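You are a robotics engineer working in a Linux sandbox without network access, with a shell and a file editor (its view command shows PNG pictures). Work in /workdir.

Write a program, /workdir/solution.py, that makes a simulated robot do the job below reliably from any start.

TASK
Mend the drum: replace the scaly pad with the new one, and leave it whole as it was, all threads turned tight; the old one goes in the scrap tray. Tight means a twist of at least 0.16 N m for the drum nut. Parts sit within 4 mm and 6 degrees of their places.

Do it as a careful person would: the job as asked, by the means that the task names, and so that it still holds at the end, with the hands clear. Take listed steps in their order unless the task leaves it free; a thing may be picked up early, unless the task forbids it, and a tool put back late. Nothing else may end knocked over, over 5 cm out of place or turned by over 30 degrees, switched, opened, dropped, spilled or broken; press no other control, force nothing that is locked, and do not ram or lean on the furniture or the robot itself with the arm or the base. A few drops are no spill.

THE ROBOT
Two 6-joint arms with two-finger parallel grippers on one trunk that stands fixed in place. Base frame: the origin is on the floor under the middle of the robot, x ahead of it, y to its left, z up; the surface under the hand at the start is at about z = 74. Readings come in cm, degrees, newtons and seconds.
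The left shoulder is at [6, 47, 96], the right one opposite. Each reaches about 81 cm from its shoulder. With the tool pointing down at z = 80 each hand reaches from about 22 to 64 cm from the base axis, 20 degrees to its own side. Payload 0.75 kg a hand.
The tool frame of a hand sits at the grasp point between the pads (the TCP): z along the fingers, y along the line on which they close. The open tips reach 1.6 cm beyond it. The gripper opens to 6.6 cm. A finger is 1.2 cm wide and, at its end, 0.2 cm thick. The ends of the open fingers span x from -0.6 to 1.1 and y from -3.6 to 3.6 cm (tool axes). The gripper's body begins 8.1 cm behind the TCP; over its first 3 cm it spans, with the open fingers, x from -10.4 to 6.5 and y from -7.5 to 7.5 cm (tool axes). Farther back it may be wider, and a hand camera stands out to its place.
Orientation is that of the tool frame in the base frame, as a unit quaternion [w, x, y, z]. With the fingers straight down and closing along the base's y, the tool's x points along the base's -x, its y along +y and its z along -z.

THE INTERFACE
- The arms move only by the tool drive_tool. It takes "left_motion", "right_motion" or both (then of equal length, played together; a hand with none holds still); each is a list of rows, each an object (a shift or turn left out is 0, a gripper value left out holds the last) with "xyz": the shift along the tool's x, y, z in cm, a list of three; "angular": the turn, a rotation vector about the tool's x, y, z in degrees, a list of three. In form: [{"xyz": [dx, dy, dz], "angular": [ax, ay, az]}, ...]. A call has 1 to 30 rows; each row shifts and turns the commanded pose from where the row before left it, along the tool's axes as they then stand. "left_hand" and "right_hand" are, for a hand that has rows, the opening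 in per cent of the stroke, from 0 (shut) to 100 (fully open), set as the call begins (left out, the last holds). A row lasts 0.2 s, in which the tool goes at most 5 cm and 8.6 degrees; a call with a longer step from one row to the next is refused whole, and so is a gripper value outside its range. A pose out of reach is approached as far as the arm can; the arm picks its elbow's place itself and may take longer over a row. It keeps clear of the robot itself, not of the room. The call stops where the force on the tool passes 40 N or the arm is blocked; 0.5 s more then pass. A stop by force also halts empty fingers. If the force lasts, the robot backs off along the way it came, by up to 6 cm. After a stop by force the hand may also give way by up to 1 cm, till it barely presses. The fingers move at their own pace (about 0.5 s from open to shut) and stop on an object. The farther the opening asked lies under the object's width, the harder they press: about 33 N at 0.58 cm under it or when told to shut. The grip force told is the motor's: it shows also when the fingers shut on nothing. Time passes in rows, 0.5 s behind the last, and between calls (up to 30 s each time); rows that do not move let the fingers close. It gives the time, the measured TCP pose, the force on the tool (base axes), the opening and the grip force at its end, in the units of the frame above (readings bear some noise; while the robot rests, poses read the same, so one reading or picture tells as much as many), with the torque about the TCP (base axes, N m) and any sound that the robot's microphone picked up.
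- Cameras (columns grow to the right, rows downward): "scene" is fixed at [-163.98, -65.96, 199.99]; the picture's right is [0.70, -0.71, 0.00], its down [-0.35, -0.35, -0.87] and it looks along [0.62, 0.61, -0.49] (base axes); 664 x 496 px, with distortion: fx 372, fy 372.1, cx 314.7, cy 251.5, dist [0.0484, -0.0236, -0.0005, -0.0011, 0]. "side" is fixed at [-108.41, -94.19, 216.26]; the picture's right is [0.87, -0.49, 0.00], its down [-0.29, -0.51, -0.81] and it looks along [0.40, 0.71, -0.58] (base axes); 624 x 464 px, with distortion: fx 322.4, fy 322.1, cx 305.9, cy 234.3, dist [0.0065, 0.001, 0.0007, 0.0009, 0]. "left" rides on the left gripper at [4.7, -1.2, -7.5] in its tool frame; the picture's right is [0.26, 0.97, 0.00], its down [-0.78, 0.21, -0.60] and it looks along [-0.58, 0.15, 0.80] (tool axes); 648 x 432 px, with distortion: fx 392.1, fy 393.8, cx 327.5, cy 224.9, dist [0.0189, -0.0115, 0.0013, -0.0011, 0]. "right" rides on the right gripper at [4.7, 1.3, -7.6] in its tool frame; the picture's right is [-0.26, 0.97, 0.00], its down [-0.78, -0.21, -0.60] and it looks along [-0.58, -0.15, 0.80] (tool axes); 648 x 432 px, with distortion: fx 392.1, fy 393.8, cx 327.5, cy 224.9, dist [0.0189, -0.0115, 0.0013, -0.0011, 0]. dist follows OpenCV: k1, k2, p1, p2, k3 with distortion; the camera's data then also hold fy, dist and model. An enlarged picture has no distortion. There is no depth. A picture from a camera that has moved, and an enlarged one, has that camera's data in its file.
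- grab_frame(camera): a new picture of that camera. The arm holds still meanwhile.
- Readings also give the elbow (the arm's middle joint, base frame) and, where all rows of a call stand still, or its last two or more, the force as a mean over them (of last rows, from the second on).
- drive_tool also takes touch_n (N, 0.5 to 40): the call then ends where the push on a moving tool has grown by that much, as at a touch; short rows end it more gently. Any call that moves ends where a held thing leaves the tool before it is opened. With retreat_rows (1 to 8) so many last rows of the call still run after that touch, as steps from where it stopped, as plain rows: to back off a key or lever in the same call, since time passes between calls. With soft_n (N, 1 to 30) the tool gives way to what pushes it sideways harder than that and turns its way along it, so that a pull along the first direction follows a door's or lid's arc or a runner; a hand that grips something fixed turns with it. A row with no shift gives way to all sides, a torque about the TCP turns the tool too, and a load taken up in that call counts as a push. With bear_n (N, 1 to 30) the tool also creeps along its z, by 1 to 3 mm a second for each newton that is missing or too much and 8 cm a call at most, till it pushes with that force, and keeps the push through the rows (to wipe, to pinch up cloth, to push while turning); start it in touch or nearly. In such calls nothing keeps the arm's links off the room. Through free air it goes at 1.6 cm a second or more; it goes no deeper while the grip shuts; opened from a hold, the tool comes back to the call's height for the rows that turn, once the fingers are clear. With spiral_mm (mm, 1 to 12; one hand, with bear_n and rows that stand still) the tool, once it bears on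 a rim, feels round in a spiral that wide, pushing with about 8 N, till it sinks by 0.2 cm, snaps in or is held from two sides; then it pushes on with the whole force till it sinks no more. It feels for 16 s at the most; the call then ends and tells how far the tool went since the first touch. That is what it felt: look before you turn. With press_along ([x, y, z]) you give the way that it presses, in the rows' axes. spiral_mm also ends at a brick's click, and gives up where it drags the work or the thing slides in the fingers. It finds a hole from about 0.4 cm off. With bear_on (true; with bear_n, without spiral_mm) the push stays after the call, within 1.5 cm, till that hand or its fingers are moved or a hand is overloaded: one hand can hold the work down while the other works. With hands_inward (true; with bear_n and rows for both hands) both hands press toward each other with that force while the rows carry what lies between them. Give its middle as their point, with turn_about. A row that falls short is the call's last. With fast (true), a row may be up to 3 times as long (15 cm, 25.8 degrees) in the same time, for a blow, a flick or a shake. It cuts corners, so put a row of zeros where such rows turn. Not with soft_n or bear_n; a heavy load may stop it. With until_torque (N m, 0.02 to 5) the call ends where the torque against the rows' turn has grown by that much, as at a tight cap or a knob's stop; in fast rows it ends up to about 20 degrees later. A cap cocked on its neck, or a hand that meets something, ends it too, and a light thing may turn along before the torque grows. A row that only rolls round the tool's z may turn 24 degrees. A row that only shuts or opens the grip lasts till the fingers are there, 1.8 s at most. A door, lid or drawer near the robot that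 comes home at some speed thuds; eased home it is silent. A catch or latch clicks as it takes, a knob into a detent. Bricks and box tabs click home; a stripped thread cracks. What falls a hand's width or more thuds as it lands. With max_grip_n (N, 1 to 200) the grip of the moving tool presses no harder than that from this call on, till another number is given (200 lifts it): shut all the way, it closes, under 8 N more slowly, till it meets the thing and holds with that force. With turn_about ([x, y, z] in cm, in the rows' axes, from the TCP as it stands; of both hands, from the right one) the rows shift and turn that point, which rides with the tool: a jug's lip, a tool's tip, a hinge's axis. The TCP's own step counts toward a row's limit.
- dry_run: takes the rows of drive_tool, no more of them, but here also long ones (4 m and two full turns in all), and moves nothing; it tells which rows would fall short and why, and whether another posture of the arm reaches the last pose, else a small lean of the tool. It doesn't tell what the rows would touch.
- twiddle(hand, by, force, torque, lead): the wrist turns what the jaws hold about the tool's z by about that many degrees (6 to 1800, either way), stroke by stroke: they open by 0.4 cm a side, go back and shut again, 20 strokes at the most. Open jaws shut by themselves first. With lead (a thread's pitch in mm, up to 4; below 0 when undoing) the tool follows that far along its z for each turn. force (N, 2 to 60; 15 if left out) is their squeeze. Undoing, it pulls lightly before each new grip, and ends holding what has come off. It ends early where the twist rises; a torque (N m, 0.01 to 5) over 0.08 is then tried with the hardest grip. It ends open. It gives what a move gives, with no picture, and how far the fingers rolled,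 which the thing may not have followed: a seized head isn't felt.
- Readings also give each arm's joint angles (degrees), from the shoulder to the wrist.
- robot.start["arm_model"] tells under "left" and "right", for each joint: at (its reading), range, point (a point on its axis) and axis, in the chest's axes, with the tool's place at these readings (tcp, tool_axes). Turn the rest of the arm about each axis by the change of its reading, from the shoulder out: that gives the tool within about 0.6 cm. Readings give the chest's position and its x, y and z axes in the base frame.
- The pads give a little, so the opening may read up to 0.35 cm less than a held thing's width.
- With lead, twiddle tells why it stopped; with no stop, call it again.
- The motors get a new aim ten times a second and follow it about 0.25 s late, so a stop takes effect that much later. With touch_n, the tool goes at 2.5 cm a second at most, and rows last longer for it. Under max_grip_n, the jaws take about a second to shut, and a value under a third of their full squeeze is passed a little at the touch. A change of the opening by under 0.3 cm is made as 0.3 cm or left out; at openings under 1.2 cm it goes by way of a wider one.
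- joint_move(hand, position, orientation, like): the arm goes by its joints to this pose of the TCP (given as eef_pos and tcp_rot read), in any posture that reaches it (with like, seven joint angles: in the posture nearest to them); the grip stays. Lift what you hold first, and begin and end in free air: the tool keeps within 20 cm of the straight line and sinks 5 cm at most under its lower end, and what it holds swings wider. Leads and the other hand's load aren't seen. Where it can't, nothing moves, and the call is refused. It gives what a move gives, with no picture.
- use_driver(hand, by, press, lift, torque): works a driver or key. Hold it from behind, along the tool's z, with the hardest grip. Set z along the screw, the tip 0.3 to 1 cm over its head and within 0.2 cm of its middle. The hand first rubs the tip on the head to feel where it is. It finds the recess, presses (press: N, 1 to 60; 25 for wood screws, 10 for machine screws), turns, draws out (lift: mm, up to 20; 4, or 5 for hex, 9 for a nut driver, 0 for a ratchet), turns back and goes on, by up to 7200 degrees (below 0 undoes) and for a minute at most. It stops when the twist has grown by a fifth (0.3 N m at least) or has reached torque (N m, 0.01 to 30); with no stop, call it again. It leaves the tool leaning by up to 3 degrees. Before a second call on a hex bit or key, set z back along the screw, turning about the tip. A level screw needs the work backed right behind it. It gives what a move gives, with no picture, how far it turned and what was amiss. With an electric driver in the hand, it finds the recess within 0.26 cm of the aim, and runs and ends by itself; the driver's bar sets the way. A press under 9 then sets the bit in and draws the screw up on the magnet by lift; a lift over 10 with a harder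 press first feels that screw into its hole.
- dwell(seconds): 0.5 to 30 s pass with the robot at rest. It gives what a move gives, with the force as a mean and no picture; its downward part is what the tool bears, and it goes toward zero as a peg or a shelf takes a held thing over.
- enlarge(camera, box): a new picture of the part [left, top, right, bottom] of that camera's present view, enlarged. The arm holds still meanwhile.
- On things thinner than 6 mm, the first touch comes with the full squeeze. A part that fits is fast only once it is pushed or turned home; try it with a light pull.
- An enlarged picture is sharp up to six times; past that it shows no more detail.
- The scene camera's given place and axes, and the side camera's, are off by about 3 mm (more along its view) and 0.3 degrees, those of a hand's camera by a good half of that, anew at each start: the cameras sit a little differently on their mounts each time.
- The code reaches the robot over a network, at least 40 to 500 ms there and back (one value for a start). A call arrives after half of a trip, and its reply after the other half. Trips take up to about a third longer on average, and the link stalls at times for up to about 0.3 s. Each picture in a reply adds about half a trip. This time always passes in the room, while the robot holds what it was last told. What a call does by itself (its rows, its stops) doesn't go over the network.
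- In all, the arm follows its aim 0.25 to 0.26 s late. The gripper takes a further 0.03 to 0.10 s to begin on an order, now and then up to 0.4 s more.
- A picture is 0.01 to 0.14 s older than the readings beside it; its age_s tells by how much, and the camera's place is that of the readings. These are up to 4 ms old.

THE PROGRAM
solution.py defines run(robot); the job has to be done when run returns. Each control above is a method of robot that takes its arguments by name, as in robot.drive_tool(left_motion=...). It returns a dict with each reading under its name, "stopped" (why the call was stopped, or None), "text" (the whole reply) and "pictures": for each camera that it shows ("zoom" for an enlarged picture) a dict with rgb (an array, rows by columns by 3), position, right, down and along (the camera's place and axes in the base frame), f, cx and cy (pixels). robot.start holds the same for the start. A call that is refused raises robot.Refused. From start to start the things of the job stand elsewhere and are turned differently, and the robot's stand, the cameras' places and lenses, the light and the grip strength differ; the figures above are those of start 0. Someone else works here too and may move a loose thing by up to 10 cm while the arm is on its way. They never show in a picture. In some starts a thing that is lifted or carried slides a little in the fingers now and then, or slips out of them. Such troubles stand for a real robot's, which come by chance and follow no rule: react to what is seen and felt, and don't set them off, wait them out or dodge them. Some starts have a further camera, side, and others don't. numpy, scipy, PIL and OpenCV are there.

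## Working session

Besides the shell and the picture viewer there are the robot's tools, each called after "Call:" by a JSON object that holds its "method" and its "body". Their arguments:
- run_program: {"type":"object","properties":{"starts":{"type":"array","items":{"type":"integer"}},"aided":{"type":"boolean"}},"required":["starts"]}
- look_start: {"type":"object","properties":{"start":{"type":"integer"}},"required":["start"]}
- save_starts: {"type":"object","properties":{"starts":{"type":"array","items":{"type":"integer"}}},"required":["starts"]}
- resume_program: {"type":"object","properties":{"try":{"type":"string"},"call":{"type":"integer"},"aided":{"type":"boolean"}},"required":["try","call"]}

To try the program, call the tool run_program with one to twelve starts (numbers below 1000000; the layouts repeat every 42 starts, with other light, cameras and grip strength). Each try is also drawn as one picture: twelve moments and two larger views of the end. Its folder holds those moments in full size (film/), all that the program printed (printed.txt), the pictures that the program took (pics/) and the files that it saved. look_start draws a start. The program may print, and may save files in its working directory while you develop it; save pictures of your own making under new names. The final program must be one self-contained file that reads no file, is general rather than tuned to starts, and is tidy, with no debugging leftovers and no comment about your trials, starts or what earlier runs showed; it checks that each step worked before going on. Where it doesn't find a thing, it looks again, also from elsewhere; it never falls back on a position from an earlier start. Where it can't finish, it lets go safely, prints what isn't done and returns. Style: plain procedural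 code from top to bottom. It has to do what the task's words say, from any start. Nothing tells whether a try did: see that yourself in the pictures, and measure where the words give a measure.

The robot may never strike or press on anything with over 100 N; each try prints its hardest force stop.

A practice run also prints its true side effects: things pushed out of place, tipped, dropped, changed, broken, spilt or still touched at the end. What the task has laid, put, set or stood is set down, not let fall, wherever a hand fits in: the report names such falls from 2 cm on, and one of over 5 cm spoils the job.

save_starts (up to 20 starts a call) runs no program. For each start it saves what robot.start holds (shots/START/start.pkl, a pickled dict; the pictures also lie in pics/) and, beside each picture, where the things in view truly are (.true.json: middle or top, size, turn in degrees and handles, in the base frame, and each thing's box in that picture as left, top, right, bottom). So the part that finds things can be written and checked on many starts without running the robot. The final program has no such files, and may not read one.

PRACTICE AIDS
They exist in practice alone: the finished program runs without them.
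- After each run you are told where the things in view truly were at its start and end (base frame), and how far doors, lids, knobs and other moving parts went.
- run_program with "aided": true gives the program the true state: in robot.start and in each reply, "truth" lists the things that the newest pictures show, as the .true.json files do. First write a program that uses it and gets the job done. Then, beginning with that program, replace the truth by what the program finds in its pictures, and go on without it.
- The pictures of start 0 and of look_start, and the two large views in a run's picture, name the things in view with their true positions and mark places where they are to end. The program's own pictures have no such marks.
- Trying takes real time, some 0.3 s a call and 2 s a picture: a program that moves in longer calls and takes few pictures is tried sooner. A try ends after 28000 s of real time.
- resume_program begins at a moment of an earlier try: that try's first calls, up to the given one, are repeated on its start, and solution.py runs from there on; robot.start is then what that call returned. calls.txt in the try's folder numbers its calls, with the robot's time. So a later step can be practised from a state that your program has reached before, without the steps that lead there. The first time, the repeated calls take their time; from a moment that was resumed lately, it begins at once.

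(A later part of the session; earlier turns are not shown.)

```bash
cd /workdir && cat src/a_head.py src/b_arm.py src/j_job.py
```

```text
"""Mend the drum: take off bush, nut, collar and wheel, change the pad, and build it up again.

Lengths are in cm, angles in degrees. The arms read their joints some degrees wrong, so each
arm is first calibrated on the drum's wheel, and every part is measured by a hand camera right
before it is gripped or put in place.
"""
from types import SimpleNamespace

import cv2
import numpy as np
from scipy.ndimage import gaussian_filter1d
from scipy.optimize import least_squares
from scipy.spatial.transform import Rotation

UP = np.array([0., 0., 1.])
UPRIGHT = np.eye(3)
TABLE = 74.0
BOARD = TABLE + 1.2
CAGE_TOP = TABLE + 13.2
PIN_TOP = TABLE + 21.6
CARRY = TABLE + 28
PAD_CARRY = PIN_TOP + 4.5
STAND = (19.5, TABLE + 15.5)
STROKE = 6.6
PITCH = 10
PINCH = np.array([.25, 0, 1.2])
TOUCH = 2.2
THREAD = .125
NUT_RUN = .8
TIGHT = .17

# Parts as stacks of cylinders (radius, from, to), measured from their foot. "rings" are further
# edges (x, y, radius, height), "face" is the round face to search for (radius, height), "tint"
# is ln(red/green), ln(blue/green), and "seat" is the foot's height on the drum.
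HOLES = [(2.6 * np.cos(a), 2.6 * np.sin(a), .79, 1.2) for a in np.radians(np.arange(0, 360, 60))]
WHEEL = SimpleNamespace(name='end wheel', solids=[(6.8, .8, 1.2), (1.2, 1.2, 2.8)], rings=HOLES + [(0, 0, 1.2, 2.8)],
                        face=(6.8, 1.2), bore=3.5, tint=(-.14, .08), seat=TABLE + 14.6, width=2.25, pinch=2.1, mouth=.8, catch=.3)
COLLAR = SimpleNamespace(name='thrust collar', solids=[(1.1, 0, 1.)], rings=[(0, 0, 1.1, 1.), (0, 0, .55, 1.)],
                         face=(1.1, 1.), bore=.5, tint=(.85, -.36), seat=TABLE + 17.4, width=2.05, pinch=.75, mouth=0, catch=.25)
NUT = SimpleNamespace(name='drum nut', solids=[(.8, 0, .3), (1.47, .3, 1.4)],
                      rings=[(0, 0, 1.47, 1.4), (0, 0, .43, 1.4), (0, 0, .8, 0)],
                      face=(1.47, 1.4), bore=.45, tint=(.25, -.87), seat=TABLE + 18.4, width=2.78, pinch=.85, mouth=0, catch=.17)
BUSH = SimpleNamespace(name='axle bush', solids=[(.85, 0, 1.73)], rings=[(0, 0, .85, 1.73)],
                       face=(.85, 1.73), bore=0, tint=(.03, -.08), seat=TABLE + 20.05, width=1.6, pinch=1., mouth=0, catch=.14)
PAD = SimpleNamespace(name='new pad', solids=[(6.2, .2, 11.8)], rings=[(0, 0, 6.2, 11.8), (0, 0, 4.27, 11.8)],
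                      face=(6.2, 11.8), bore=4.4, tint=(-.42, .18), seat=TABLE + 3.4)
OLD_PAD = SimpleNamespace(**dict(vars(PAD), name='scaly pad', tint=(.1, -.28)))
ORDER = [WHEEL, COLLAR, NUT, BUSH]
TRAY_TINT = (.97, -.13)
TABLE_TINT = (-.07, -.02)

# How far a part may be from where it is expected: three shifts and three turns, as fit() takes them.
UNKNOWN = (3, 3, 2, 5, 5, 10)
ON_TABLE = (1, 1, .3, 1, 1, 10)
ON_DRUM = (1, 1, .5, 2, 2, 10)
IN_HAND = (.3, .08, .2, .15, .15, 10)
ON_AXLE = (.05, .08, .3, .3, .3, 10)
COCKED = (4, 4, 4, 20, 20, 10)

# The order in which places round about an aim are tried.
ROUND_ABOUT = np.array([(x, y, 0) for x, y in (
    (0, 0), (1, 0), (-1, 0), (0, 1), (0, -1), (0, 0), (2, 0), (-2, 0), (1.4, 1.2), (-1.4, -1.2),
    (1.4, -1.2), (-1.4, 1.2), (0, 2), (0, -2), (3, 0), (-3, 0))])

# Shares of a fitted outline that must lie on edges.
FAIR, GOOD = .55, .8

# The camera's place and the edges of the open fingers (outer edge, tip, inner edge) on the right hand.
MOUNT = np.array([4.7, 1.25, -7.55])
FINGERS = np.array([[[1.081, -4.433, 0], [.885, -3.267, 1.551], [-.138, -3.267, 1.551], [-1.381, -3.741, -1]],
                    [[1.137, 4.249, 0], [.919, 3.289, 1.552], [-.127, 3.278, 1.551], [-1.478, 3.692, -1]]])

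# Points on the outside of a hand, in its tool frame: fingers, rail, camera, motor and wrist.
HAND = np.array([(x, side * y, z) for side in (-1, 1) for x, y, z in (
    (.4, 2.5, 1), (.4, 3.5, -3), (2, 7.5, -8), (-2, 7.5, -8), (6.5, 3, -7), (-6, 4, -9.5), (-10.4, 4, -9.5),
    (-10.4, 0, -9.5), (4, 3, -14), (0, 4, -14))])

# How far each joint trails its command, held back by friction.
SLACK = np.array([.3, .7, .5, .15, .05, .3])
JOINTS = [0, 1, 3, 4, 5, 6]

link = SimpleNamespace(robot=None, now=None, heard='')


class Trouble(Exception):
    """A step did not work."""


class OutOfReach(Trouble):
    """The arm fell short of a pose without meeting anything."""


# ---------------------------------------------------------------- kinematics

def turn(vector):
    return cv2.Rodrigues(np.radians(np.asarray(vector, float)))[0]


def turn_vector(matrix):
    return Rotation.from_matrix(matrix).as_rotvec(degrees=True)


def heading(angle):
    return np.array([np.cos(np.radians(angle)), np.sin(np.radians(angle)), 0])


def at_height(point, z):
    return np.array([point[0], point[1], z], float)


def new_arm(name, start):
    model = start['arm_model'][name]
    chest = np.array(start['chest position'], float)
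    axes = np.array(model['axis'], float)[JOINTS]
    points = np.array(model['point'], float)[JOINTS] + chest
    arm = SimpleNamespace(
        name=name, side=1 if name == 'left' else -1, at=np.array(model['at'], float)[JOINTS],
        limits=np.array(model['range'], float)[JOINTS], axes=axes / np.linalg.norm(axes, axis=1)[:, None],
        points=points, shoulder=points[1], tcp=np.array(model['tcp']) + chest,
        frame=Rotation.from_matrix(np.array(model['tool_axes']).T).as_matrix(),
        offset=np.zeros(6), lag=np.zeros(6), sightings=[], drum=None, drum_axes=UPRIGHT, holds=None)
    return arm


def forward(arm, q):
    """Tool position, tool axes and Jacobian (per degree) at the joint angles q."""
    rot, shift, axes, points = np.eye(3), np.zeros(3), [], []
    for axis, point, angle in zip(arm.axes, arm.points, q - arm.at):
        axes.append(rot @ axis)
        points.append(rot @ point + shift)
        step = turn(axis * angle)
        shift = shift + rot @ (point - step @ point)
        rot = rot @ step
    p = rot @ arm.tcp + shift
    return p, rot @ arm.frame, np.vstack([np.radians(np.cross(axes, p - np.array(points)).T), np.array(axes).T])


def read_pose(arm):
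    w, x, y, z = link.now[arm.name + '_tcp_rot']
    return np.array(link.now[arm.name + '_eef_pos'], float), Rotation.from_quat([x, y, z, w]).as_matrix()


def joints(arm):
    """The joint readings, refined by the more finely given tool position."""
    q = np.array(link.now[arm.name + '_joint angles'], float)[JOINTS]
    p, rot = read_pose(arm)
    p0, rot0, jacobian = forward(arm, q)
    weight = np.array([100, 100, 100, 24, 24, 24.])
    miss = np.r_[p - p0, turn_vector(rot @ rot0.T)]
    return q + np.linalg.lstsq(np.vstack([jacobian * weight[:, None], 28 * np.eye(6)]),
                               np.r_[miss * weight, np.zeros(6)], rcond=None)[0]


def pose(arm):
    """Where the tool truly is, as far as the calibration tells."""
    return forward(arm, joints(arm) + arm.offset)[:2]


def held_foot(arm):
    p, rot = pose(arm)
    return p + rot @ arm.holds.p


def inverse(arm, p, rot, q):
    """Joint readings, near q, at which the tool truly has the given pose."""
    for _ in range(60):
        p0, rot0, jacobian = forward(arm, q + arm.offset)
        miss = np.r_[p - p0, turn_vector(rot @ rot0.T)]
        if np.abs(miss).max() < 1e-3:
            break
        step = np.linalg.solve(jacobian.T @ jacobian + 1e-5 * np.eye(6), jacobian.T @ miss)
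        q = np.clip(q + step * min(1, 15 / np.abs(step).max()), arm.limits[:, 0] + 3, arm.limits[:, 1] - 3)
    return q


def bearing(arm, point):
    return np.degrees(np.arctan2(point[1] - arm.shoulder[1], point[0] - arm.shoulder[0]))


def pointing(yaw, pitch):
    """Tool axes for fingers that point down, raised by pitch toward the direction yaw."""
    return turn([0, 0, yaw]) @ turn([0, -pitch, 0]) @ np.diag([-1., 1., -1.])


def stretch(arm, p, rot):
    """Distance from the shoulder to the wrist."""
    return np.linalg.norm(p - 20 * rot[:, 2] - arm.shoulder)


# ---------------------------------------------------------------- motion

def drive(arm, rows, opening=None, **options):
    """Play the rows. False if the arm was stopped or fell short."""
    if opening is not None:
        options[arm.name + '_hand'] = float(np.clip(100 * opening / STROKE, 0, 100))
    for first in range(0, len(rows), 30):
        try:
            link.now = link.robot.drive_tool(**{arm.name + '_motion': rows[first:first + 30]}, **options)
        except link.robot.Refused as refusal:
            raise Trouble('a move was refused: %s' % refusal)
        text, stopped = link.now['text'], link.now['stopped']
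        link.heard += ''.join(line for line in text.splitlines() if line.startswith('heard'))
        if stopped:
            arm.lag = np.zeros(6)
        if arm.holds and (link.now[arm.name + '_opening'] < arm.holds.least or 'left the tool' in (stopped or '')):
            part = arm.holds.part
            part.place, part.axes, part.fallen, arm.holds = held_foot(arm), UPRIGHT, True, None
            raise Trouble('the %s slipped out of the fingers' % part.name)
        if stopped or 'out of reach' in text:
            return False
    return True


def rows_between(arm, q0, q1, step):
    """Rows that lead on a straight line from the pose at q0 to the pose at q1."""
    (p0, rot, _), (p1, rot1, _) = forward(arm, q0), forward(arm, q1)
    twist = turn_vector(rot.T @ rot1)
    count = int(max(1, np.ceil(np.linalg.norm(p1 - p0) / step), np.ceil(np.linalg.norm(twist) / min(8.4, 5 * step))))
    rows = []
    for _ in range(count):
        rows.append({'xyz': (rot.T @ (p1 - p0) / count).tolist(), 'angular': (twist / count).tolist()})
        rot = rot @ turn(twist / count)
    return rows


def path(arm, q, p, rot, step):
    """Joint readings along the straight way from the pose at q to the given pose."""
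    p0, rot0, _ = forward(arm, q + arm.offset)
    twist = turn_vector(rot @ rot0.T)
    count = int(max(1, np.ceil(np.linalg.norm(p - p0) / step), np.ceil(np.linalg.norm(twist) / 7)))
    way = [q]
    for share in np.arange(1, count + 1) / count:
        way.append(inverse(arm, p0 + share * (p - p0), turn(share * twist) @ rot0, way[-1]))
    return way[1:]


def can_go(arm, poses):
    """Whether the arm gets through these poses within its joints' ranges and with its wrist bent."""
    if not all(24 < stretch(arm, p, rot) < 57.5 for p, rot in poses):
        return False
    q = joints(arm)
    for p, rot in poses:
        way = np.array(path(arm, q, p, rot, 3.))
        if (way < arm.limits[:, 0] + 6).any() or (way > arm.limits[:, 1] - 6).any() or way[:, 4].min() < 8:
            return False
        q = way[-1]
    return True


def travel(arm, p, rot, step=3., **options):
    """One straight move, with the joints' lag allowed for; it ends within some millimetres."""
    q, rows = joints(arm), []
    for after in path(arm, q, p, rot, step):
        lag = np.clip(arm.lag + 6 * (after - q), -SLACK, SLACK)
        rows += rows_between(arm, q + arm.lag, after + lag, 1.6 * step)
        q, arm.lag = after, lag
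    return drive(arm, rows, **options)


def nudge(arm, change, first=np.zeros(6), **options):
    """Change the joints' commands a little, the part "first" ahead of the rest, and keep track of their lag."""
    q = joints(arm)
    rows = rows_between(arm, q, q + first, 1.6) if np.abs(first).max() > .25 else []
    rows += rows_between(arm, q + first * bool(rows), q + change, .6)
    done = drive(arm, rows + [{}], **options)
    moved = joints(arm) - q
    if done:
        arm.lag = np.where(np.abs(moved) > .15, SLACK * np.sign(moved), np.clip(arm.lag + change - moved, -SLACK, SLACK))
    return done, moved


def settle(arm, p, rot, across=.05, along=.12, tries=14, **options):
    """Bring the tool to a nearby pose, moving as few joints as will do. False if it didn't get there."""
    weight = np.array([50, 50, 20, 1.7, 1.7, 1.7])
    for attempt in range(tries + 1):
        p0, rot0, jacobian = forward(arm, joints(arm) + arm.offset)
        miss = np.r_[p - p0, turn_vector(rot @ rot0.T)]
        if np.hypot(*miss[:2]) < across and abs(miss[2]) < along and np.linalg.norm(miss[3:]) < 1.3:
            return True
        if attempt == tries:
            break
        best = np.inf
        for choice in np.ndindex(2, 2, 2, 2):
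            used = np.flatnonzero(choice[:3] + (1, 1) + choice[3:])
            system = np.vstack([jacobian[:, used] * weight[:, None], .3 * np.eye(len(used))])
            wish = np.r_[miss * weight, np.zeros(len(used))]
            x = np.linalg.lstsq(system, wish, rcond=None)[0]
            cost = ((system @ x - wish) ** 2).sum() + .7 * len(used)
            if cost < best:
                best, need = cost, np.zeros(6)
                need[used] = x
        take_up = np.where(need != 0, .9 * SLACK * np.sign(need) - arm.lag, -.3 * arm.lag)
        done, moved = nudge(arm, .9 * need + take_up, take_up, **options)
        if not done:
            break
        stuck = (np.abs(need) > .1) & (np.abs(moved) < .1)
        arm.lag -= stuck * np.sign(need) * SLACK * .25
    return False


def grip(arm, opening, force=200):
    drive(arm, [{}] * 3, opening, max_grip_n=force)
    return link.now[arm.name + '_opening']


def load(arm):
    """The torque (N m) with which the shoulder's lifting joint is pushed up."""
    column = forward(arm, joints(arm))[2][:, 1]
    wrench = np.r_[np.degrees(link.now[arm.name + '_ft_force']) / 100, link.now[arm.name + '_wrist_torque']]
    return column @ wrench * np.sign(column[2])


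def heave(arm, angle):
    """Raise (or lower) the arm by its lifting joint alone, which keeps the tool from straying sideways."""
    change = np.zeros(6)
    change[1] = angle * np.sign(forward(arm, joints(arm))[2][2, 1])
    return nudge(arm, change)[0]


def dive(arm, depth, limit=TOUCH):
    """Sink in small steps. True if the tool got that deep, False if it met something before."""
    bottom = pose(arm)[0][2] - depth
    for _ in range(30):
        if not heave(arm, -.3) or load(arm) > limit:
            break
        if pose(arm)[0][2] < bottom:
            return True
    return False


def ease(arm, rise=0.):
    """Take the pressure off whatever the tool bears on, and rise by so much."""
    top = pose(arm)[0][2] + rise
    for _ in range(20):
        if load(arm) < .3 * TOUCH and (not rise or pose(arm)[0][2] > top):
            break
        heave(arm, .5)


def reach(arm, p, rot, step=3., **options):
    """Travel to a pose; it is trouble if the arm doesn't get there."""
    for _ in range(2):
        travel(arm, p, rot, step, **options)
        there, axes = pose(arm)
        if np.linalg.norm(there - p) < 1.6 and np.linalg.norm(turn_vector(axes @ rot.T)) < 7:
            return
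        if link.now['stopped']:
            raise Trouble('the %s arm was stopped on its way to %s' % (arm.name, np.round(p)))
    raise OutOfReach('the %s arm could not get to %s' % (arm.name, np.round(p)))


def go_over(arm, p, rot, **options):
    """Go to a pose by way of a height that clears the drum."""
    here, axes = pose(arm)
    far = np.linalg.norm((p - here)[:2]) > 12
    height = max(CARRY if far else min(here[2], p[2]), p[2] if p[2] < CARRY else CARRY)
    if here[2] < height - 1.5:
        reach(arm, at_height(here, height), axes)
    if p[2] < height - 1.5:
        reach(arm, at_height(p, height), rot)
    reach(arm, p, rot, **options)


def rest(arm):
    yaw = -20 * arm.side
    go_over(arm, at_height(arm.shoulder + 32 * heading(yaw), TABLE + 36), pointing(yaw, 0), opening=STROKE)



# ---------------------------------------------------------------- the job

def fetch(arm, part):
    """Get a part into the hand, from the axle or from wherever else it is."""
    wheel = off_axle(arm, part.place) < 4 and see_on_axle(arm, part)
    if not wheel:
        pick_up(arm, part)
        return
    part.fallen = False
    if part is BUSH:
        pull_bush(arm)
        return
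    if part is NUT:
        unscrew(arm)
    foot = on_axle(arm, part.seat + NUT_RUN * (part is NUT))
    hover(arm, part, foot, working(arm, foot))
    pinch(arm, part, foot, wheel.rot, working(arm, foot))
    lift_off(arm)


def park(arm, part):
    """Take a part off the drum and stand it on the table."""
    choose_places(arm, ORDER[:ORDER.index(part) + 1])
    fetch(arm, part)
    set_down(arm)


def mount(arm, part):
    """Put a part back on the drum."""
    fetch(arm, part)
    link.heard = ''
    put_on(arm, part.seat + NUT_RUN * (part is NUT))
    if part is BUSH:
        press_home(arm)
    let_go(arm)
    if not see_on_axle(arm, part):
        part.fallen = True
        raise Trouble('the %s is not on its seat' % part.name)


def free_hand(arm):
    """Put down what the hand still holds, and rise clear."""
    if arm.holds and arm.holds.part in ORDER:
        foot = held_foot(arm)
        if off_axle(arm, foot) < 1 and foot[2] < PIN_TOP - arm.holds.part.mouth - .5:
            let_go(arm)
        else:
            go_up(arm, 3)
            set_down(arm)
    elif arm.holds and off_axle(arm, held_foot(arm)) < 3 and held_foot(arm)[2] < CAGE_TOP:
        leave_pad(arm)
    elif arm.holds:
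        raise_pad(arm)
        stand_pad(arm)
    if link.now[arm.name + '_opening'] > .3:
        grip(arm, link.now[arm.name + '_opening'] + 1)
    p, rot = pose(arm)
    travel(arm, at_height(p, max(p[2], CARRY)), rot, 2.)


def recover(arm):
    for _ in range(2):
        try:
            return free_hand(arm)
        except Trouble as trouble:
            print('Mishap:', trouble)


def persist(step, arm, *parts):
    """Do a step. Where it goes wrong, free the hand and begin it anew from what is then seen."""
    for tries_left in range(4, -1, -1):
        try:
            return step(arm, *parts)
        except Trouble as trouble:
            print('Mishap:', trouble)
            recover(arm)
            if not tries_left:
                raise


def survey(arm):
    """Calibrate an arm on the drum. The left one also finds the new pad."""
    calibrate([arm, arm.mate], arm)
    if arm.name == 'left':
        PAD.place = PAD.home = search(arm, PAD, at_height(arm.drum + [0, 25, 0], BOARD), 22).p
    rest(arm)


def prepare(left, right):
    """Get both arms ready. Gives the one that is nearer to the drum."""
    for arm in (left, right):
        persist(find_fingers, arm)
    for arm in (left, right):
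        persist(rest, arm)
    for arm in (left, right):
        persist(survey, arm)
    worker = min((left, right), key=lambda arm: np.linalg.norm(arm.drum - arm.shoulder))
    for part in ORDER + [OLD_PAD]:
        part.place = on_axle(worker, part.seat)
    return worker


def steps(left, right, worker):
    """The job in its order: words for each step, the function that does it, the arm, and the part."""
    job = [('take off the ' + part.name, park, worker, part) for part in ORDER[::-1]]
    job += [('put the scaly pad into the tray', scrap_pad, right), ('fit the new pad', fit_pad, left)]
    for part in ORDER:
        job.append(('put back the ' + part.name, mount, worker, part))
        if part is NUT:
            job.append(('tighten the drum nut', tighten, worker))
    return job


def run(robot):
    link.robot, link.now = robot, robot.start
    left, right = new_arm('left', robot.start), new_arm('right', robot.start)
    left.mate, right.mate = right, left
    for part in ORDER + [PAD, OLD_PAD]:
        part.fallen, part.missed, part.home, part.axes = False, False, None, UPRIGHT
    job = steps(left, right, None)
    try:
        job = steps(left, right, prepare(left, right))
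        while job:
            _, step, arm, *parts = job[0]
            persist(step, arm, *parts)
            job.pop(0)
            if not job or job[0][2] is not arm:
                persist(rest, arm)
    except Trouble as trouble:
        print('Stopped, as %s.' % trouble)
        for arm in (left, right):
            recover(arm)
    print('Not done: ' + '; '.join(words for words, *_ in job) if job else 'The drum is mended.')
```

```bash
cd /workdir && cat src/c_eye.py src/d_calib.py src/e_survey.py
```

```text
# ---------------------------------------------------------------- pictures

def camera_axes(picture):
    return Rotation.from_matrix(np.stack([picture['right'], picture['down'], picture['along']], 1)).as_matrix()


def project(view, points):
    local = (points - view.eye) @ view.axes
    depth = np.maximum(local[..., 2], .5)
    x, y = local[..., 0] / depth, local[..., 1] / depth
    k1, k2, p1, p2, k3 = view.dist
    r2 = np.minimum(x * x + y * y, 1.5)
    gain = 1 + r2 * (k1 + r2 * (k2 + r2 * k3))
    x, y = x * gain + 2 * p1 * x * y + p2 * (r2 + 2 * x * x), y * gain + p1 * (r2 + 2 * y * y) + 2 * p2 * x * y
    return np.stack([x, y], -1) * view.focal + view.centre


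def new_view(picture, eye, axes):
    image = 16 * np.sqrt(picture['rgb'].astype(np.float32))
    slope = np.linalg.norm(cv2.Sobel(cv2.GaussianBlur(image, (0, 0), 1.), cv2.CV_32F, 1, 0) / 8, axis=2)
    covered = np.ones(image.shape[:2], np.uint8)
    covered[3:-3, 3:-3] = 0
    return SimpleNamespace(image=image, grain=max(.5, float(np.median(slope))), covered=covered, eye=eye, axes=axes,
                           focal=np.array([picture['f'], picture.get('fy', picture['f'])]),
                           centre=np.array([picture['cx'], picture['cy']]), dist=picture.get('dist', np.zeros(5)))


def cover(view, points, margin):
    """Mark the part of the picture that lies behind a convex body."""
    hull = cv2.convexHull(np.clip(project(view, points), -5000, 5000).astype(np.int32))
    cv2.fillConvexPoly(view.covered, hull, 1)
    cv2.polylines(view.covered, [hull], True, 1, 2 * margin)


def finger_edges(arm):
    closed = (STROKE - link.now[arm.name + '_opening']) / 2
    return (FINGERS + np.array([[[0, closed, 0]], [[0, -closed, 0]]])) * [1, -arm.side, 1]


def view_of(arm, picture):
    p, rot = pose(arm)
    view = new_view(picture, p + rot @ arm.eye, rot @ arm.eye_axes)
    view.q, view.tcp, view.rot = joints(arm), p, rot
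    for finger in finger_edges(arm):
        ends = [finger[1] + 3.5 * (finger[0] - finger[1]), finger[2] + 2.6 * (finger[3] - finger[2])]
        cover(view, p + np.vstack([finger, ends]) @ rot.T, 4)
    return view


def look(arm):
    return view_of(arm, link.robot.grab_frame(camera=arm.name)['pictures'][arm.name])


def blurred(view):
    """The view at a third of its size, for things that are too near to match their model to the pixel."""
    small = SimpleNamespace(**vars(view))
    small.image = cv2.resize(view.image, None, fx=1 / 3, fy=1 / 3, interpolation=cv2.INTER_AREA)
    small.covered = np.uint8(cv2.resize(255 * view.covered, small.image.shape[1::-1], interpolation=cv2.INTER_AREA) > 0)
    small.focal, small.centre = view.focal / 3, (view.centre - 1) / 3
    return small


def zoom(arm, view, point, radius):
    """An enlarged view of what lies within radius of a point."""
    half = radius * view.focal[0] / np.linalg.norm(point - view.eye) * np.array([1.5, 1])
    middle = np.clip(project(view, point), half, view.image.shape[1::-1] - half)
    box = np.r_[middle - half, middle + half].astype(int).tolist()
    return view_of(arm, link.robot.enlarge(camera=arm.name, box=box)['pictures']['zoom'])


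def sample(image, pixels, mode=cv2.INTER_LINEAR):
    pixels = pixels.astype(np.float32)
    return cv2.remap(image, pixels[..., 0], pixels[..., 1], mode, borderMode=cv2.BORDER_REPLICATE)


def find_edges(view, points, tangents, window):
    """Look for an edge across each model point. Gives how far off it is (pixels), how clear it is,
    and how that distance changes as the point moves."""
    pixels = project(view, points)
    along = project(view, points + .01 * tangents) - pixels
    along /= np.linalg.norm(along, axis=1)[:, None] + 1e-12
    normal = along[:, ::-1] * [1, -1]
    rate = np.stack([((project(view, points + .01 * e) - pixels) * normal).sum(1) * 100 for e in np.eye(3)], 1)
    steps = np.arange(-window - 2, window + 2.01, .5)
    lines = pixels[:, None] + steps[None, :, None] * normal[:, None]
    profile = sum(sample(view.image, lines + shift * along[:, None]) for shift in (-1.5, 0, 1.5)) / 3
    slope = 2 * np.linalg.norm(gaussian_filter1d(profile, 1.6, axis=1, order=1), axis=2)
    peak = np.zeros(slope.shape, bool)
    peak[:, 3:-3] = (slope[:, 3:-3] >= slope[:, 2:-4]) & (slope[:, 3:-3] > slope[:, 4:-2])
    peak &= sample(view.covered, lines, cv2.INTER_NEAREST) == 0
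    score = peak * np.minimum(slope, 12 * view.grain + .2 * slope) * np.exp(-.5 * (steps / (.7 * window)) ** 2)
    row, best = np.arange(len(points)), np.clip(score.argmax(1), 1, len(steps) - 2)
    before, top, after = slope[row, best - 1], slope[row, best], slope[row, best + 1]
    distance = steps[best] + .25 * np.clip((before - after) / np.minimum(before - 2 * top + after, -1e-6), -1, 1)
    return distance, peak[row, best] * top / view.grain, rate


def robust_step(rates, distances, weights, scale, stiffness, pull):
    """Least-squares step in which outliers count for little; stiffness draws it toward pull."""
    x = np.zeros(rates.shape[1])
    for spread in (2 * scale, 1.5 * scale, scale, scale, scale, scale):
        w = weights / (1 + ((rates @ x - distances) / spread) ** 2) / max(scale, 1) ** 2
        x = np.linalg.solve(rates.T @ (w[:, None] * rates) + stiffness, rates.T @ (w * distances) + stiffness @ pull)
    return x


def calibrate_camera(arm, picture):
    """Find the camera's place on the hand from the edges of the open fingers. False if they aren't found."""
    arm.eye_axes = read_pose(arm)[1].T @ camera_axes(picture)
    mount = MOUNT * [1, -arm.side, 1]
    view = new_view(picture, mount, arm.eye_axes)
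    points, tangents = [], []
    for finger in finger_edges(arm):
        for a, b, count, end in zip(finger[:-1], finger[1:], (12, 6, 12), (.12, .2, .12)):
            points += [a + t * (b - a) for t in np.linspace(end, 1 - end, count)]
            tangents += [b - a] * count
    best = -1
    for seed in np.vstack([np.zeros(3), .35 * np.eye(3), -.35 * np.eye(3)]):
        view.eye = mount + seed
        for window in (20, 16, 10, 5, 3):
            distance, clear, rate = find_edges(view, np.array(points), np.array(tangents), window)
            view.eye = view.eye + robust_step(-rate, distance, 1. * (clear > 3), window / 5, 2 * np.eye(3), mount - view.eye)
        support = np.mean((np.abs(distance) < 1) & (clear > 3))
        if support > best:
            best, arm.eye = support, view.eye
        if best > .9:
            break
    return best > .65


def find_fingers(arm):
    """Calibrate the hand's camera, against further backgrounds if the fingers don't stand out."""
    p, rot = pose(arm)
    for swing in (20, -20, 40, -40, 0):
        if calibrate_camera(arm, link.robot.grab_frame(camera=arm.name)['pictures'][arm.name]):
            return
        reach(arm, p, turn(swing * UP) @ rot, opening=STROKE)
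    raise Trouble('the fingers of the %s hand are not seen' % arm.name)


# ---------------------------------------------------------------- finding round parts

def circle(x, y, radius, z, count):
    angles = np.linspace(0, 2 * np.pi, count, endpoint=False)
    outward = np.stack([np.cos(angles), np.sin(angles), np.zeros(count)], 1)
    return radius * outward + [x, y, z], outward


def hidden(points, eye, solids):
    """Which of the points lie behind or inside one of the cylinders."""
    ray = eye - points
    a, b = (ray[:, :2] ** 2).sum(1), (points[:, :2] * ray[:, :2]).sum(1)
    result = np.zeros(len(points), bool)
    for radius, low, high in solids:
        square = b * b - a * ((points[:, :2] ** 2).sum(1) - (radius - .03) ** 2)
        root = np.sqrt(np.maximum(square, 0))
        t0, t1 = (low + .02 - points[:, 2]) / ray[:, 2], (high - .02 - points[:, 2]) / ray[:, 2]
        enter = np.maximum(np.maximum((-b - root) / a, np.minimum(t0, t1)), 0)
        leave = np.minimum(np.minimum((-b + root) / a, np.maximum(t0, t1)), 1)
        result |= (square > 0) & (enter < leave)
    return result


def outline(shape, eye, focal):
    """Points and tangents along the edges of a shape that can be seen from eye."""
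    per_cm = .18 * focal / np.linalg.norm(eye - [0, 0, shape.solids[0][2]])
    points, tangents = [], []
    rims = [(ring, 0) for ring in shape.rings]
    for radius, low, high in shape.solids:
        if (0, 0, radius, high) not in shape.rings:
            rims.append(((0, 0, radius, high), -1 if eye[2] > high else 1))
        rims.append(((0, 0, radius, low), 1 if eye[2] > low else -1))
        count = int((high - low) * per_cm * np.hypot(*eye[:2]) / np.linalg.norm(eye - [0, 0, high]))
        if count > 1 and np.hypot(*eye[:2]) > 1.3 * radius:
            for side in (-1, 1):
                angle = np.degrees(np.arctan2(eye[1], eye[0]) + side * np.arccos(radius / np.hypot(*eye[:2])))
                points.append(radius * heading(angle) + np.linspace(low, high, count + 2)[1:-1, None] * UP)
                tangents.append(np.tile(UP, (count, 1)))
    for ring, half in rims:
        rim, outward = circle(*ring, int(np.clip(2 * np.pi * ring[2] * per_cm, 12, 130)))
        keep = half * ((eye - rim) * outward).sum(1) >= 0
        points.append(rim[keep])
        tangents.append(np.cross(UP, outward[keep]))
    points, tangents = np.vstack(points), np.vstack(tangents)
    keep = ~hidden(points, eye, shape.solids + getattr(shape, 'screens', []))
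    return points[keep], tangents[keep]


def measure(view, shape, p, rot, window):
    points, tangents = outline(shape, np.linalg.solve(rot, view.eye - p), view.focal[0])
    points, tangents = points @ rot.T, tangents @ rot.T
    keep = sample(view.covered, project(view, p + points)[None], cv2.INTER_NEAREST)[0] == 0
    if not keep.any():
        return np.zeros(0), np.zeros(0), np.zeros((0, 6)), len(keep)
    distance, clear, rate = find_edges(view, p + points[keep], tangents[keep], window)
    return distance, clear, np.hstack([rate, np.radians(np.cross(points[keep], rate))]), len(keep)


def fit(views, shape, p, rot=UPRIGHT, play=ON_TABLE, windows=(8, 5, 3, 2)):
    """Draw a shape onto the edges in the views. play tells how far it may be off along, and turned
    about, the camera's level direction of sight, its side and the vertical. The result holds the
    shape's foot and axes, the share of its outline that is in view, and the share of that on edges."""
    side = np.cross(UP, views[0].rot[:, 1])
    frame = np.kron(np.eye(2), turn([0, 0, np.degrees(np.arctan2(side[1], side[0]))]))
    stiffness = frame @ np.diag(.6 / np.array(play) ** 2) @ frame.T
    total = np.zeros(6)
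    for window in tuple(windows) + (None,):
        distance, clear, rate, count = zip(*[measure(view, shape, p, rot, window or 4) for view in views])
        distance, clear, rate = np.concatenate(distance), np.concatenate(clear), np.vstack(rate)
        if window:
            x = robust_step(rate, distance, np.clip((clear - 2) / 3, 0, 1), window / 4, stiffness, -total)
            p, rot, total = p + x[:3], turn(x[3:]) @ rot, total + x
    on_edge = (np.abs(distance) < 1) & (clear > 3)
    return SimpleNamespace(p=p, rot=rot, seen=len(distance) / sum(count), support=on_edge.sum() / max(len(distance), 20),
                           merit=2 * on_edge.sum() - len(distance))


def fit_wheel(view, shape, foot, play, windows):
    """Fit the wheel by its rim, turn it till its holes match those in the picture, then fit the whole shape."""
    level = play if play is UNKNOWN else play[:3] + (.05, .05, 10)
    rim = fit([view], SimpleNamespace(solids=shape.solids[:1], rings=[]), foot, UPRIGHT, level, windows)
    holes = SimpleNamespace(solids=shape.solids[:1], rings=HOLES, screens=shape.solids + getattr(shape, 'screens', []))
    scores = []
    for angle in range(0, 60, 3):
        distance, clear = measure(view, holes, rim.p, rim.rot @ turn([0, 0, angle]), 4)[:2]
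        scores.append((np.clip(clear - 2, 0, 6) * np.exp(-distance ** 2 / 8)).sum())
    found = fit([view], holes, rim.p, rim.rot @ turn([0, 0, 3 * np.argmax(scores)]), level, (6, 4))
    return fit([view], shape, found.p, found.rot, play, (4, 3, 2, 2))


def plan(view, centre, half, cell):
    """The picture as a map of the level plane through centre: places, colours and what isn't covered."""
    steps = np.arange(-half, half + cell / 2, cell)
    places = centre + np.stack(np.meshgrid(steps, steps, [0], indexing='xy'), -1)[:, :, 0]
    pixels = project(view, places)
    blur = .4 * cell * view.focal[0] / np.linalg.norm(centre - view.eye)
    return (places, sample(cv2.GaussianBlur(view.image, (0, 0), max(blur, .5)), pixels),
            sample(view.covered, pixels, cv2.INTER_NEAREST) == 0)


def tint(colours):
    return 2 * np.log((colours[..., [0, 2]] + 4) / (colours[..., 1:2] + 4))


def spot(view, part, foot, radius):
    """The likeliest places of a part's foot within radius of foot, by its round face and its colour."""
    size, height = part.face
    cell = size / 10
    places, colours, free = plan(view, foot + height * UP, radius + 1.4 * size, cell)
    gx, gy = cv2.Sobel(colours, cv2.CV_32F, 1, 0) / 8, cv2.Sobel(colours, cv2.CV_32F, 0, 1) / 8
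    inner = cv2.erode(free.astype(np.float32), np.ones((3, 3)))
    weight = inner / ((gx * gx + gy * gy).sum(2) + (4 * view.grain) ** 2)
    x, y = np.meshgrid(np.arange(-13., 14), np.arange(-13., 14))
    ring = np.exp(-.5 * (np.hypot(x, y) - 10) ** 2) / (x * x + y * y + 1e-9)

    def gather(image, kernel):
        return cv2.filter2D(image.astype(np.float32), -1, kernel, borderType=cv2.BORDER_CONSTANT)

    whole = ring * (x * x + y * y)
    edge = gather((gx * gx - gy * gy).sum(2) * weight, ring * (x * x - y * y))
    edge += gather(2 * (gx * gy).sum(2) * weight, ring * 2 * x * y)
    edge /= .7 * gather(inner, whole) + .3 * whole.sum()
    disc = 1. * (np.hypot(x, y) < 9.3) * (np.hypot(x, y) >= 10 * part.bore / size)
    alike = np.exp(-.5 * ((tint(colours) - part.tint) ** 2).sum(2) / .22 ** 2)
    score = edge * gather(alike * free, disc) / (.7 * gather(free, disc) + .3 * disc.sum())
    score *= np.linalg.norm(places[..., :2] - foot[:2], axis=2) <= radius
    peaks = (score == cv2.dilate(score, np.ones((7, 7)))) & (score > max(.03, .5 * score.max()))
    return (places[peaks] - height * UP)[np.argsort(-score[peaks])[:3]]


def locate(view, part, foot, radius, play=ON_TABLE, shape=None):
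    """Find an upright part whose foot is within radius of the given place, or give None."""
    shape = shape or part
    pixels = part.face[0] * view.focal[0] / np.linalg.norm(foot + part.face[1] * UP - view.eye)
    windows = [w for w in (20, 14, 9, 6, 4) if w < max(pixels / 6, 5)]
    best = None
    for rise in (0, -.6, .6):
        for place in spot(view, part, foot + rise * max(play[2], .6) * UP, radius):
            if part is WHEEL:
                found = fit_wheel(view, shape, place, play, windows)
            else:
                found = fit([view], shape, place, UPRIGHT, play, windows + [3, 2])
            if found.seen > .3 and found.support > (best.support if best else FAIR):
                best = found
        if best and best.support > GOOD:
            break
    return best


def refit(view, shape, p, rot, play, shifts):
    """Fit a shape where it is expected, and if that is poor, also from each of the shifted places."""
    best = fit([view], shape, p, rot, play, (6, 4, 3, 2))
    if best.support < GOOD:
        for shift in shifts:
            found = fit([view], shape, p + shift, rot, play, (5, 3, 2))
            if found.seen > .3 and found.support > best.support + .02:
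                best = found
    return best if best.support > FAIR else None


def has_colour(view, part, foot):
    """Whether the picture shows a part's colour where that part would be if it stood at foot."""
    size, height = part.face
    face = foot + circle(0, 0, .6 * size + .4 * part.bore, height / 2, 24)[0]
    return np.mean(np.linalg.norm(tint(sample(view.image, project(view, face)[None])) - part.tint, axis=2) < .42) > .7


def stack(seated, loose):
    """The wheel, the axle and the seated parts as one shape. Loose parts only hide what lies behind them."""
    shape = SimpleNamespace(solids=list(WHEEL.solids), rings=list(WHEEL.rings), screens=[])
    for part in seated:
        rise = part.seat - WHEEL.seat
        shape.solids += [(radius, low + rise, high + rise) for radius, low, high in part.solids]
        shape.rings += [(x, y, radius, z + rise) for x, y, radius, z in part.rings[:1]]
    for part in loose:
        rise = part.seat - WHEEL.seat
        shape.screens.append((part.face[0] + .2, rise, rise + part.face[1] + (NUT_RUN if part is NUT else .2)))
    if BUSH not in seated:
        shape.solids.append((.3, PIN_TOP - 1.6 - WHEEL.seat, PIN_TOP - .1 - WHEEL.seat))
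    return shape

# ---------------------------------------------------------------- calibration

def note_sighting(arm, view, wheel):
    arm.sightings.append((view.q, view.rot.T @ (wheel.p - view.tcp), view.rot.T @ wheel.rot[:, 2]))


def sighted(arm, sighting, offset):
    """The wheel's foot and axis by one sighting, if the joints read wrong by offset."""
    q, foot, axis = sighting
    p, rot, _ = forward(arm, q + offset)
    return p + rot @ foot, rot @ axis


def fit_offsets(arms):
    """Find the errors of the joint readings that make all sightings show one upright wheel."""
    def misses(x):
        result = [x[2:] / 1.8]
        for arm, offset in zip(arms, x[2:].reshape(-1, 6)):
            for sighting in arm.sightings:
                foot, axis = sighted(arm, sighting, offset)
                result += [(foot - [x[0], x[1], WHEEL.seat]) / .1, axis[:2] / .006]
        return np.concatenate(result)

    first = sighted(arms[0], arms[0].sightings[0], arms[0].offset)[0]
    x = least_squares(misses, np.r_[first[:2], np.zeros(6 * len(arms))], loss='soft_l1', f_scale=2).x
    for arm, offset in zip(arms, x[2:].reshape(-1, 6)):
        arm.offset = offset
        arm.drum = sighted(arm, arm.sightings[-1], offset)[0]
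    return misses(x)


def view_from(arm, target, pitch, distance, swing=0):
    """Look at target from that distance, with the fingers raised by at least pitch."""
    ray = arm.eye_axes @ [0, -.2, .98]
    for pitch in range(pitch, 65, 3):
        rot = pointing(bearing(arm, target) + swing, pitch)
        p = target - rot @ (distance * ray + arm.eye)
        if stretch(arm, p, rot) < 57.5:
            break
    try:
        go_over(arm, p, rot, opening=STROKE)
    except OutOfReach:
        pass
    return look(arm)


def find_drum(arms, arm):
    """Search the table for the drum's wheel, and calibrate the arm on a first view of it."""
    gazes = [other.drum for other in arms if other.drum is not None]
    gazes += [np.array([x, y, WHEEL.seat]) for x, y in ((41, 0), (41, -15), (41, 15), (30, 0), (54, 0))]
    for gaze in gazes:
        view = view_from(arm, gaze, 0, 36)
        wheel = locate(view, WHEEL, gaze, 16, UNKNOWN, stack(ORDER[1:], []))
        if wheel and wheel.seen > .6:
            note_sighting(arm, view, wheel)
            fit_offsets([other for other in arms if other.sightings])
            return
    raise Trouble('the drum was not found')


def calibrate(arms, arm):
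    rest_of_stack = stack(ORDER[1:], [])
    arm.sightings, arm.offset = [], np.zeros(6)
    find_drum(arms, arm)
    for pitch, distance, swing in ((24, 25, 0), (5, 27, -30 * arm.side), (5, 27, 30 * arm.side), (0, 24, 0)):
        view = view_from(arm, arm.drum + 1.2 * UP, pitch, distance, swing)
        wheel = locate(view, WHEEL, arm.drum, 4, UNKNOWN, rest_of_stack)
        if wheel:
            note_sighting(arm, view, wheel)
            fit_offsets([other for other in arms if other.sightings])
    if len(arm.sightings) < 3:
        raise Trouble('the %s arm could not be calibrated' % arm.name)



# ---------------------------------------------------------------- the surroundings

def bare_table(views, centre):
    """A map round centre: its places, and how far from each the smooth, bare table top goes on."""
    bare, rough = False, False
    for view in views:
        places, colours, free = plan(view, centre, 24, .5)
        free = cv2.erode(free.astype(np.uint8), np.ones((3, 3)), borderValue=0) > 0
        shades, tints = np.log(colours + 4), tint(colours)
        slope = np.hypot(cv2.Sobel(shades, cv2.CV_32F, 1, 0), cv2.Sobel(shades, cv2.CV_32F, 0, 1)).max(2) / 8
        near = free & (np.linalg.norm(places - centre, axis=2) < 11) & (np.linalg.norm(tints - TABLE_TINT, axis=2) < .4)
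        usual = np.median(tints[near], axis=0) if near.any() else TABLE_TINT
        bare = bare | free & (np.linalg.norm(tints - usual, axis=2) < .08)
        rough = rough | free & (slope > .014)
    return places, .5 * cv2.distanceTransform(cv2.medianBlur(np.uint8(bare & ~rough), 3), cv2.DIST_L2, 5)


def choose_places(arm, parts, margin=3.5):
    """Give each part a free place on the table beside the board, with that margin if there is so much.
    Where none is seen, the parts keep the places they have."""
    centre = at_height(arm.drum + [0, 52 * arm.side, 0], TABLE)
    views = []
    for swing in (-12, 12, 0, -25, 25):
        target = at_height(arm.shoulder + 36 * heading(bearing(arm, centre) + swing), TABLE)
        views.append(view_from(arm, target, -10, 40))
        places, room = bare_table(views, centre)
        away = np.linalg.norm((places - arm.shoulder)[..., :2], axis=2)
        room *= (places[..., 0] > 31) & (away > 28) & (away < 50) & (np.linalg.norm((places - PAD.place)[..., :2], axis=2) > 18)
        for other in ORDER:
            if other not in parts:
                taken = other.home if other.home is not None and off_axle(arm, other.place) < 4 else other.place
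                room = np.minimum(room, np.linalg.norm(places - taken, axis=2) - other.face[0] - 1)
        chosen = []
        for part in sorted(parts, key=lambda part: -part.face[0]):
            size = part.face[0]
            score = np.minimum(room - size, margin) - .04 * np.abs(away - 31 - 2 * size)
            best = np.unravel_index(score.argmax(), score.shape)
            if room[best] > size + 2:
                chosen.append((part, places[best]))
            room = np.minimum(room, np.linalg.norm(places - places[best], axis=2) - size - 1)
        if len(views) > 1 and len(chosen) == len(parts):
            for part, place in chosen:
                part.home = place
            return
    if any(part.home is None for part in parts):
        raise Trouble('there is no free place on the table for the parts')


def seek(arm, part, foot, radius, shape=None, play=ON_TABLE):
    """Find an upright part near a place, looking from further sides if need be. None if it isn't there."""
    distance = 20 + 2.6 * part.face[0]
    for x, y in ((0, 0), (0, 1), (0, -1), (1, 0), (-1, 0), (1, 1), (1, -1)):
        target = foot + part.face[1] * UP + .6 * radius * np.array([x, y, 0])
        found = locate(view_from(arm, target, 0, distance), part, foot, radius, play, shape)
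        if found and found.seen > .55:
            return found


def search(arm, part, *where, **how):
    found = seek(arm, part, *where, **how)
    if not found:
        raise Trouble('the %s was not found' % part.name)
    return found


def find_tray(arm):
    """Make the middle of the scrap tray's floor the old pad's home. If that pad now hides it, the home stays."""
    for x, y in ((0, 26), (0, 33), (0, 19), (7, 26), (-7, 26)):
        centre = at_height(arm.drum + [x, y * arm.side, 0], BOARD + 2.2)
        places, colours, free = plan(view_from(arm, centre, -5, 42), centre, 26, .4)
        red = np.uint8(free & (np.linalg.norm(tint(colours) - TRAY_TINT, axis=2) < .42))
        count, labels, stats, _ = cv2.connectedComponentsWithStats(cv2.morphologyEx(red, cv2.MORPH_OPEN, np.ones((3, 3))))
        if count > 1:
            patch = places[labels == 1 + stats[1:, cv2.CC_STAT_AREA].argmax()]
            middle, size, _ = cv2.minAreaRect(patch[:, :2].astype(np.float32))
            if 16.5 < min(size) and max(size) < 22:
                OLD_PAD.home = at_height(middle, BOARD + .4)
                return
    if OLD_PAD.home is None:
        raise Trouble('the scrap tray was not found')
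```

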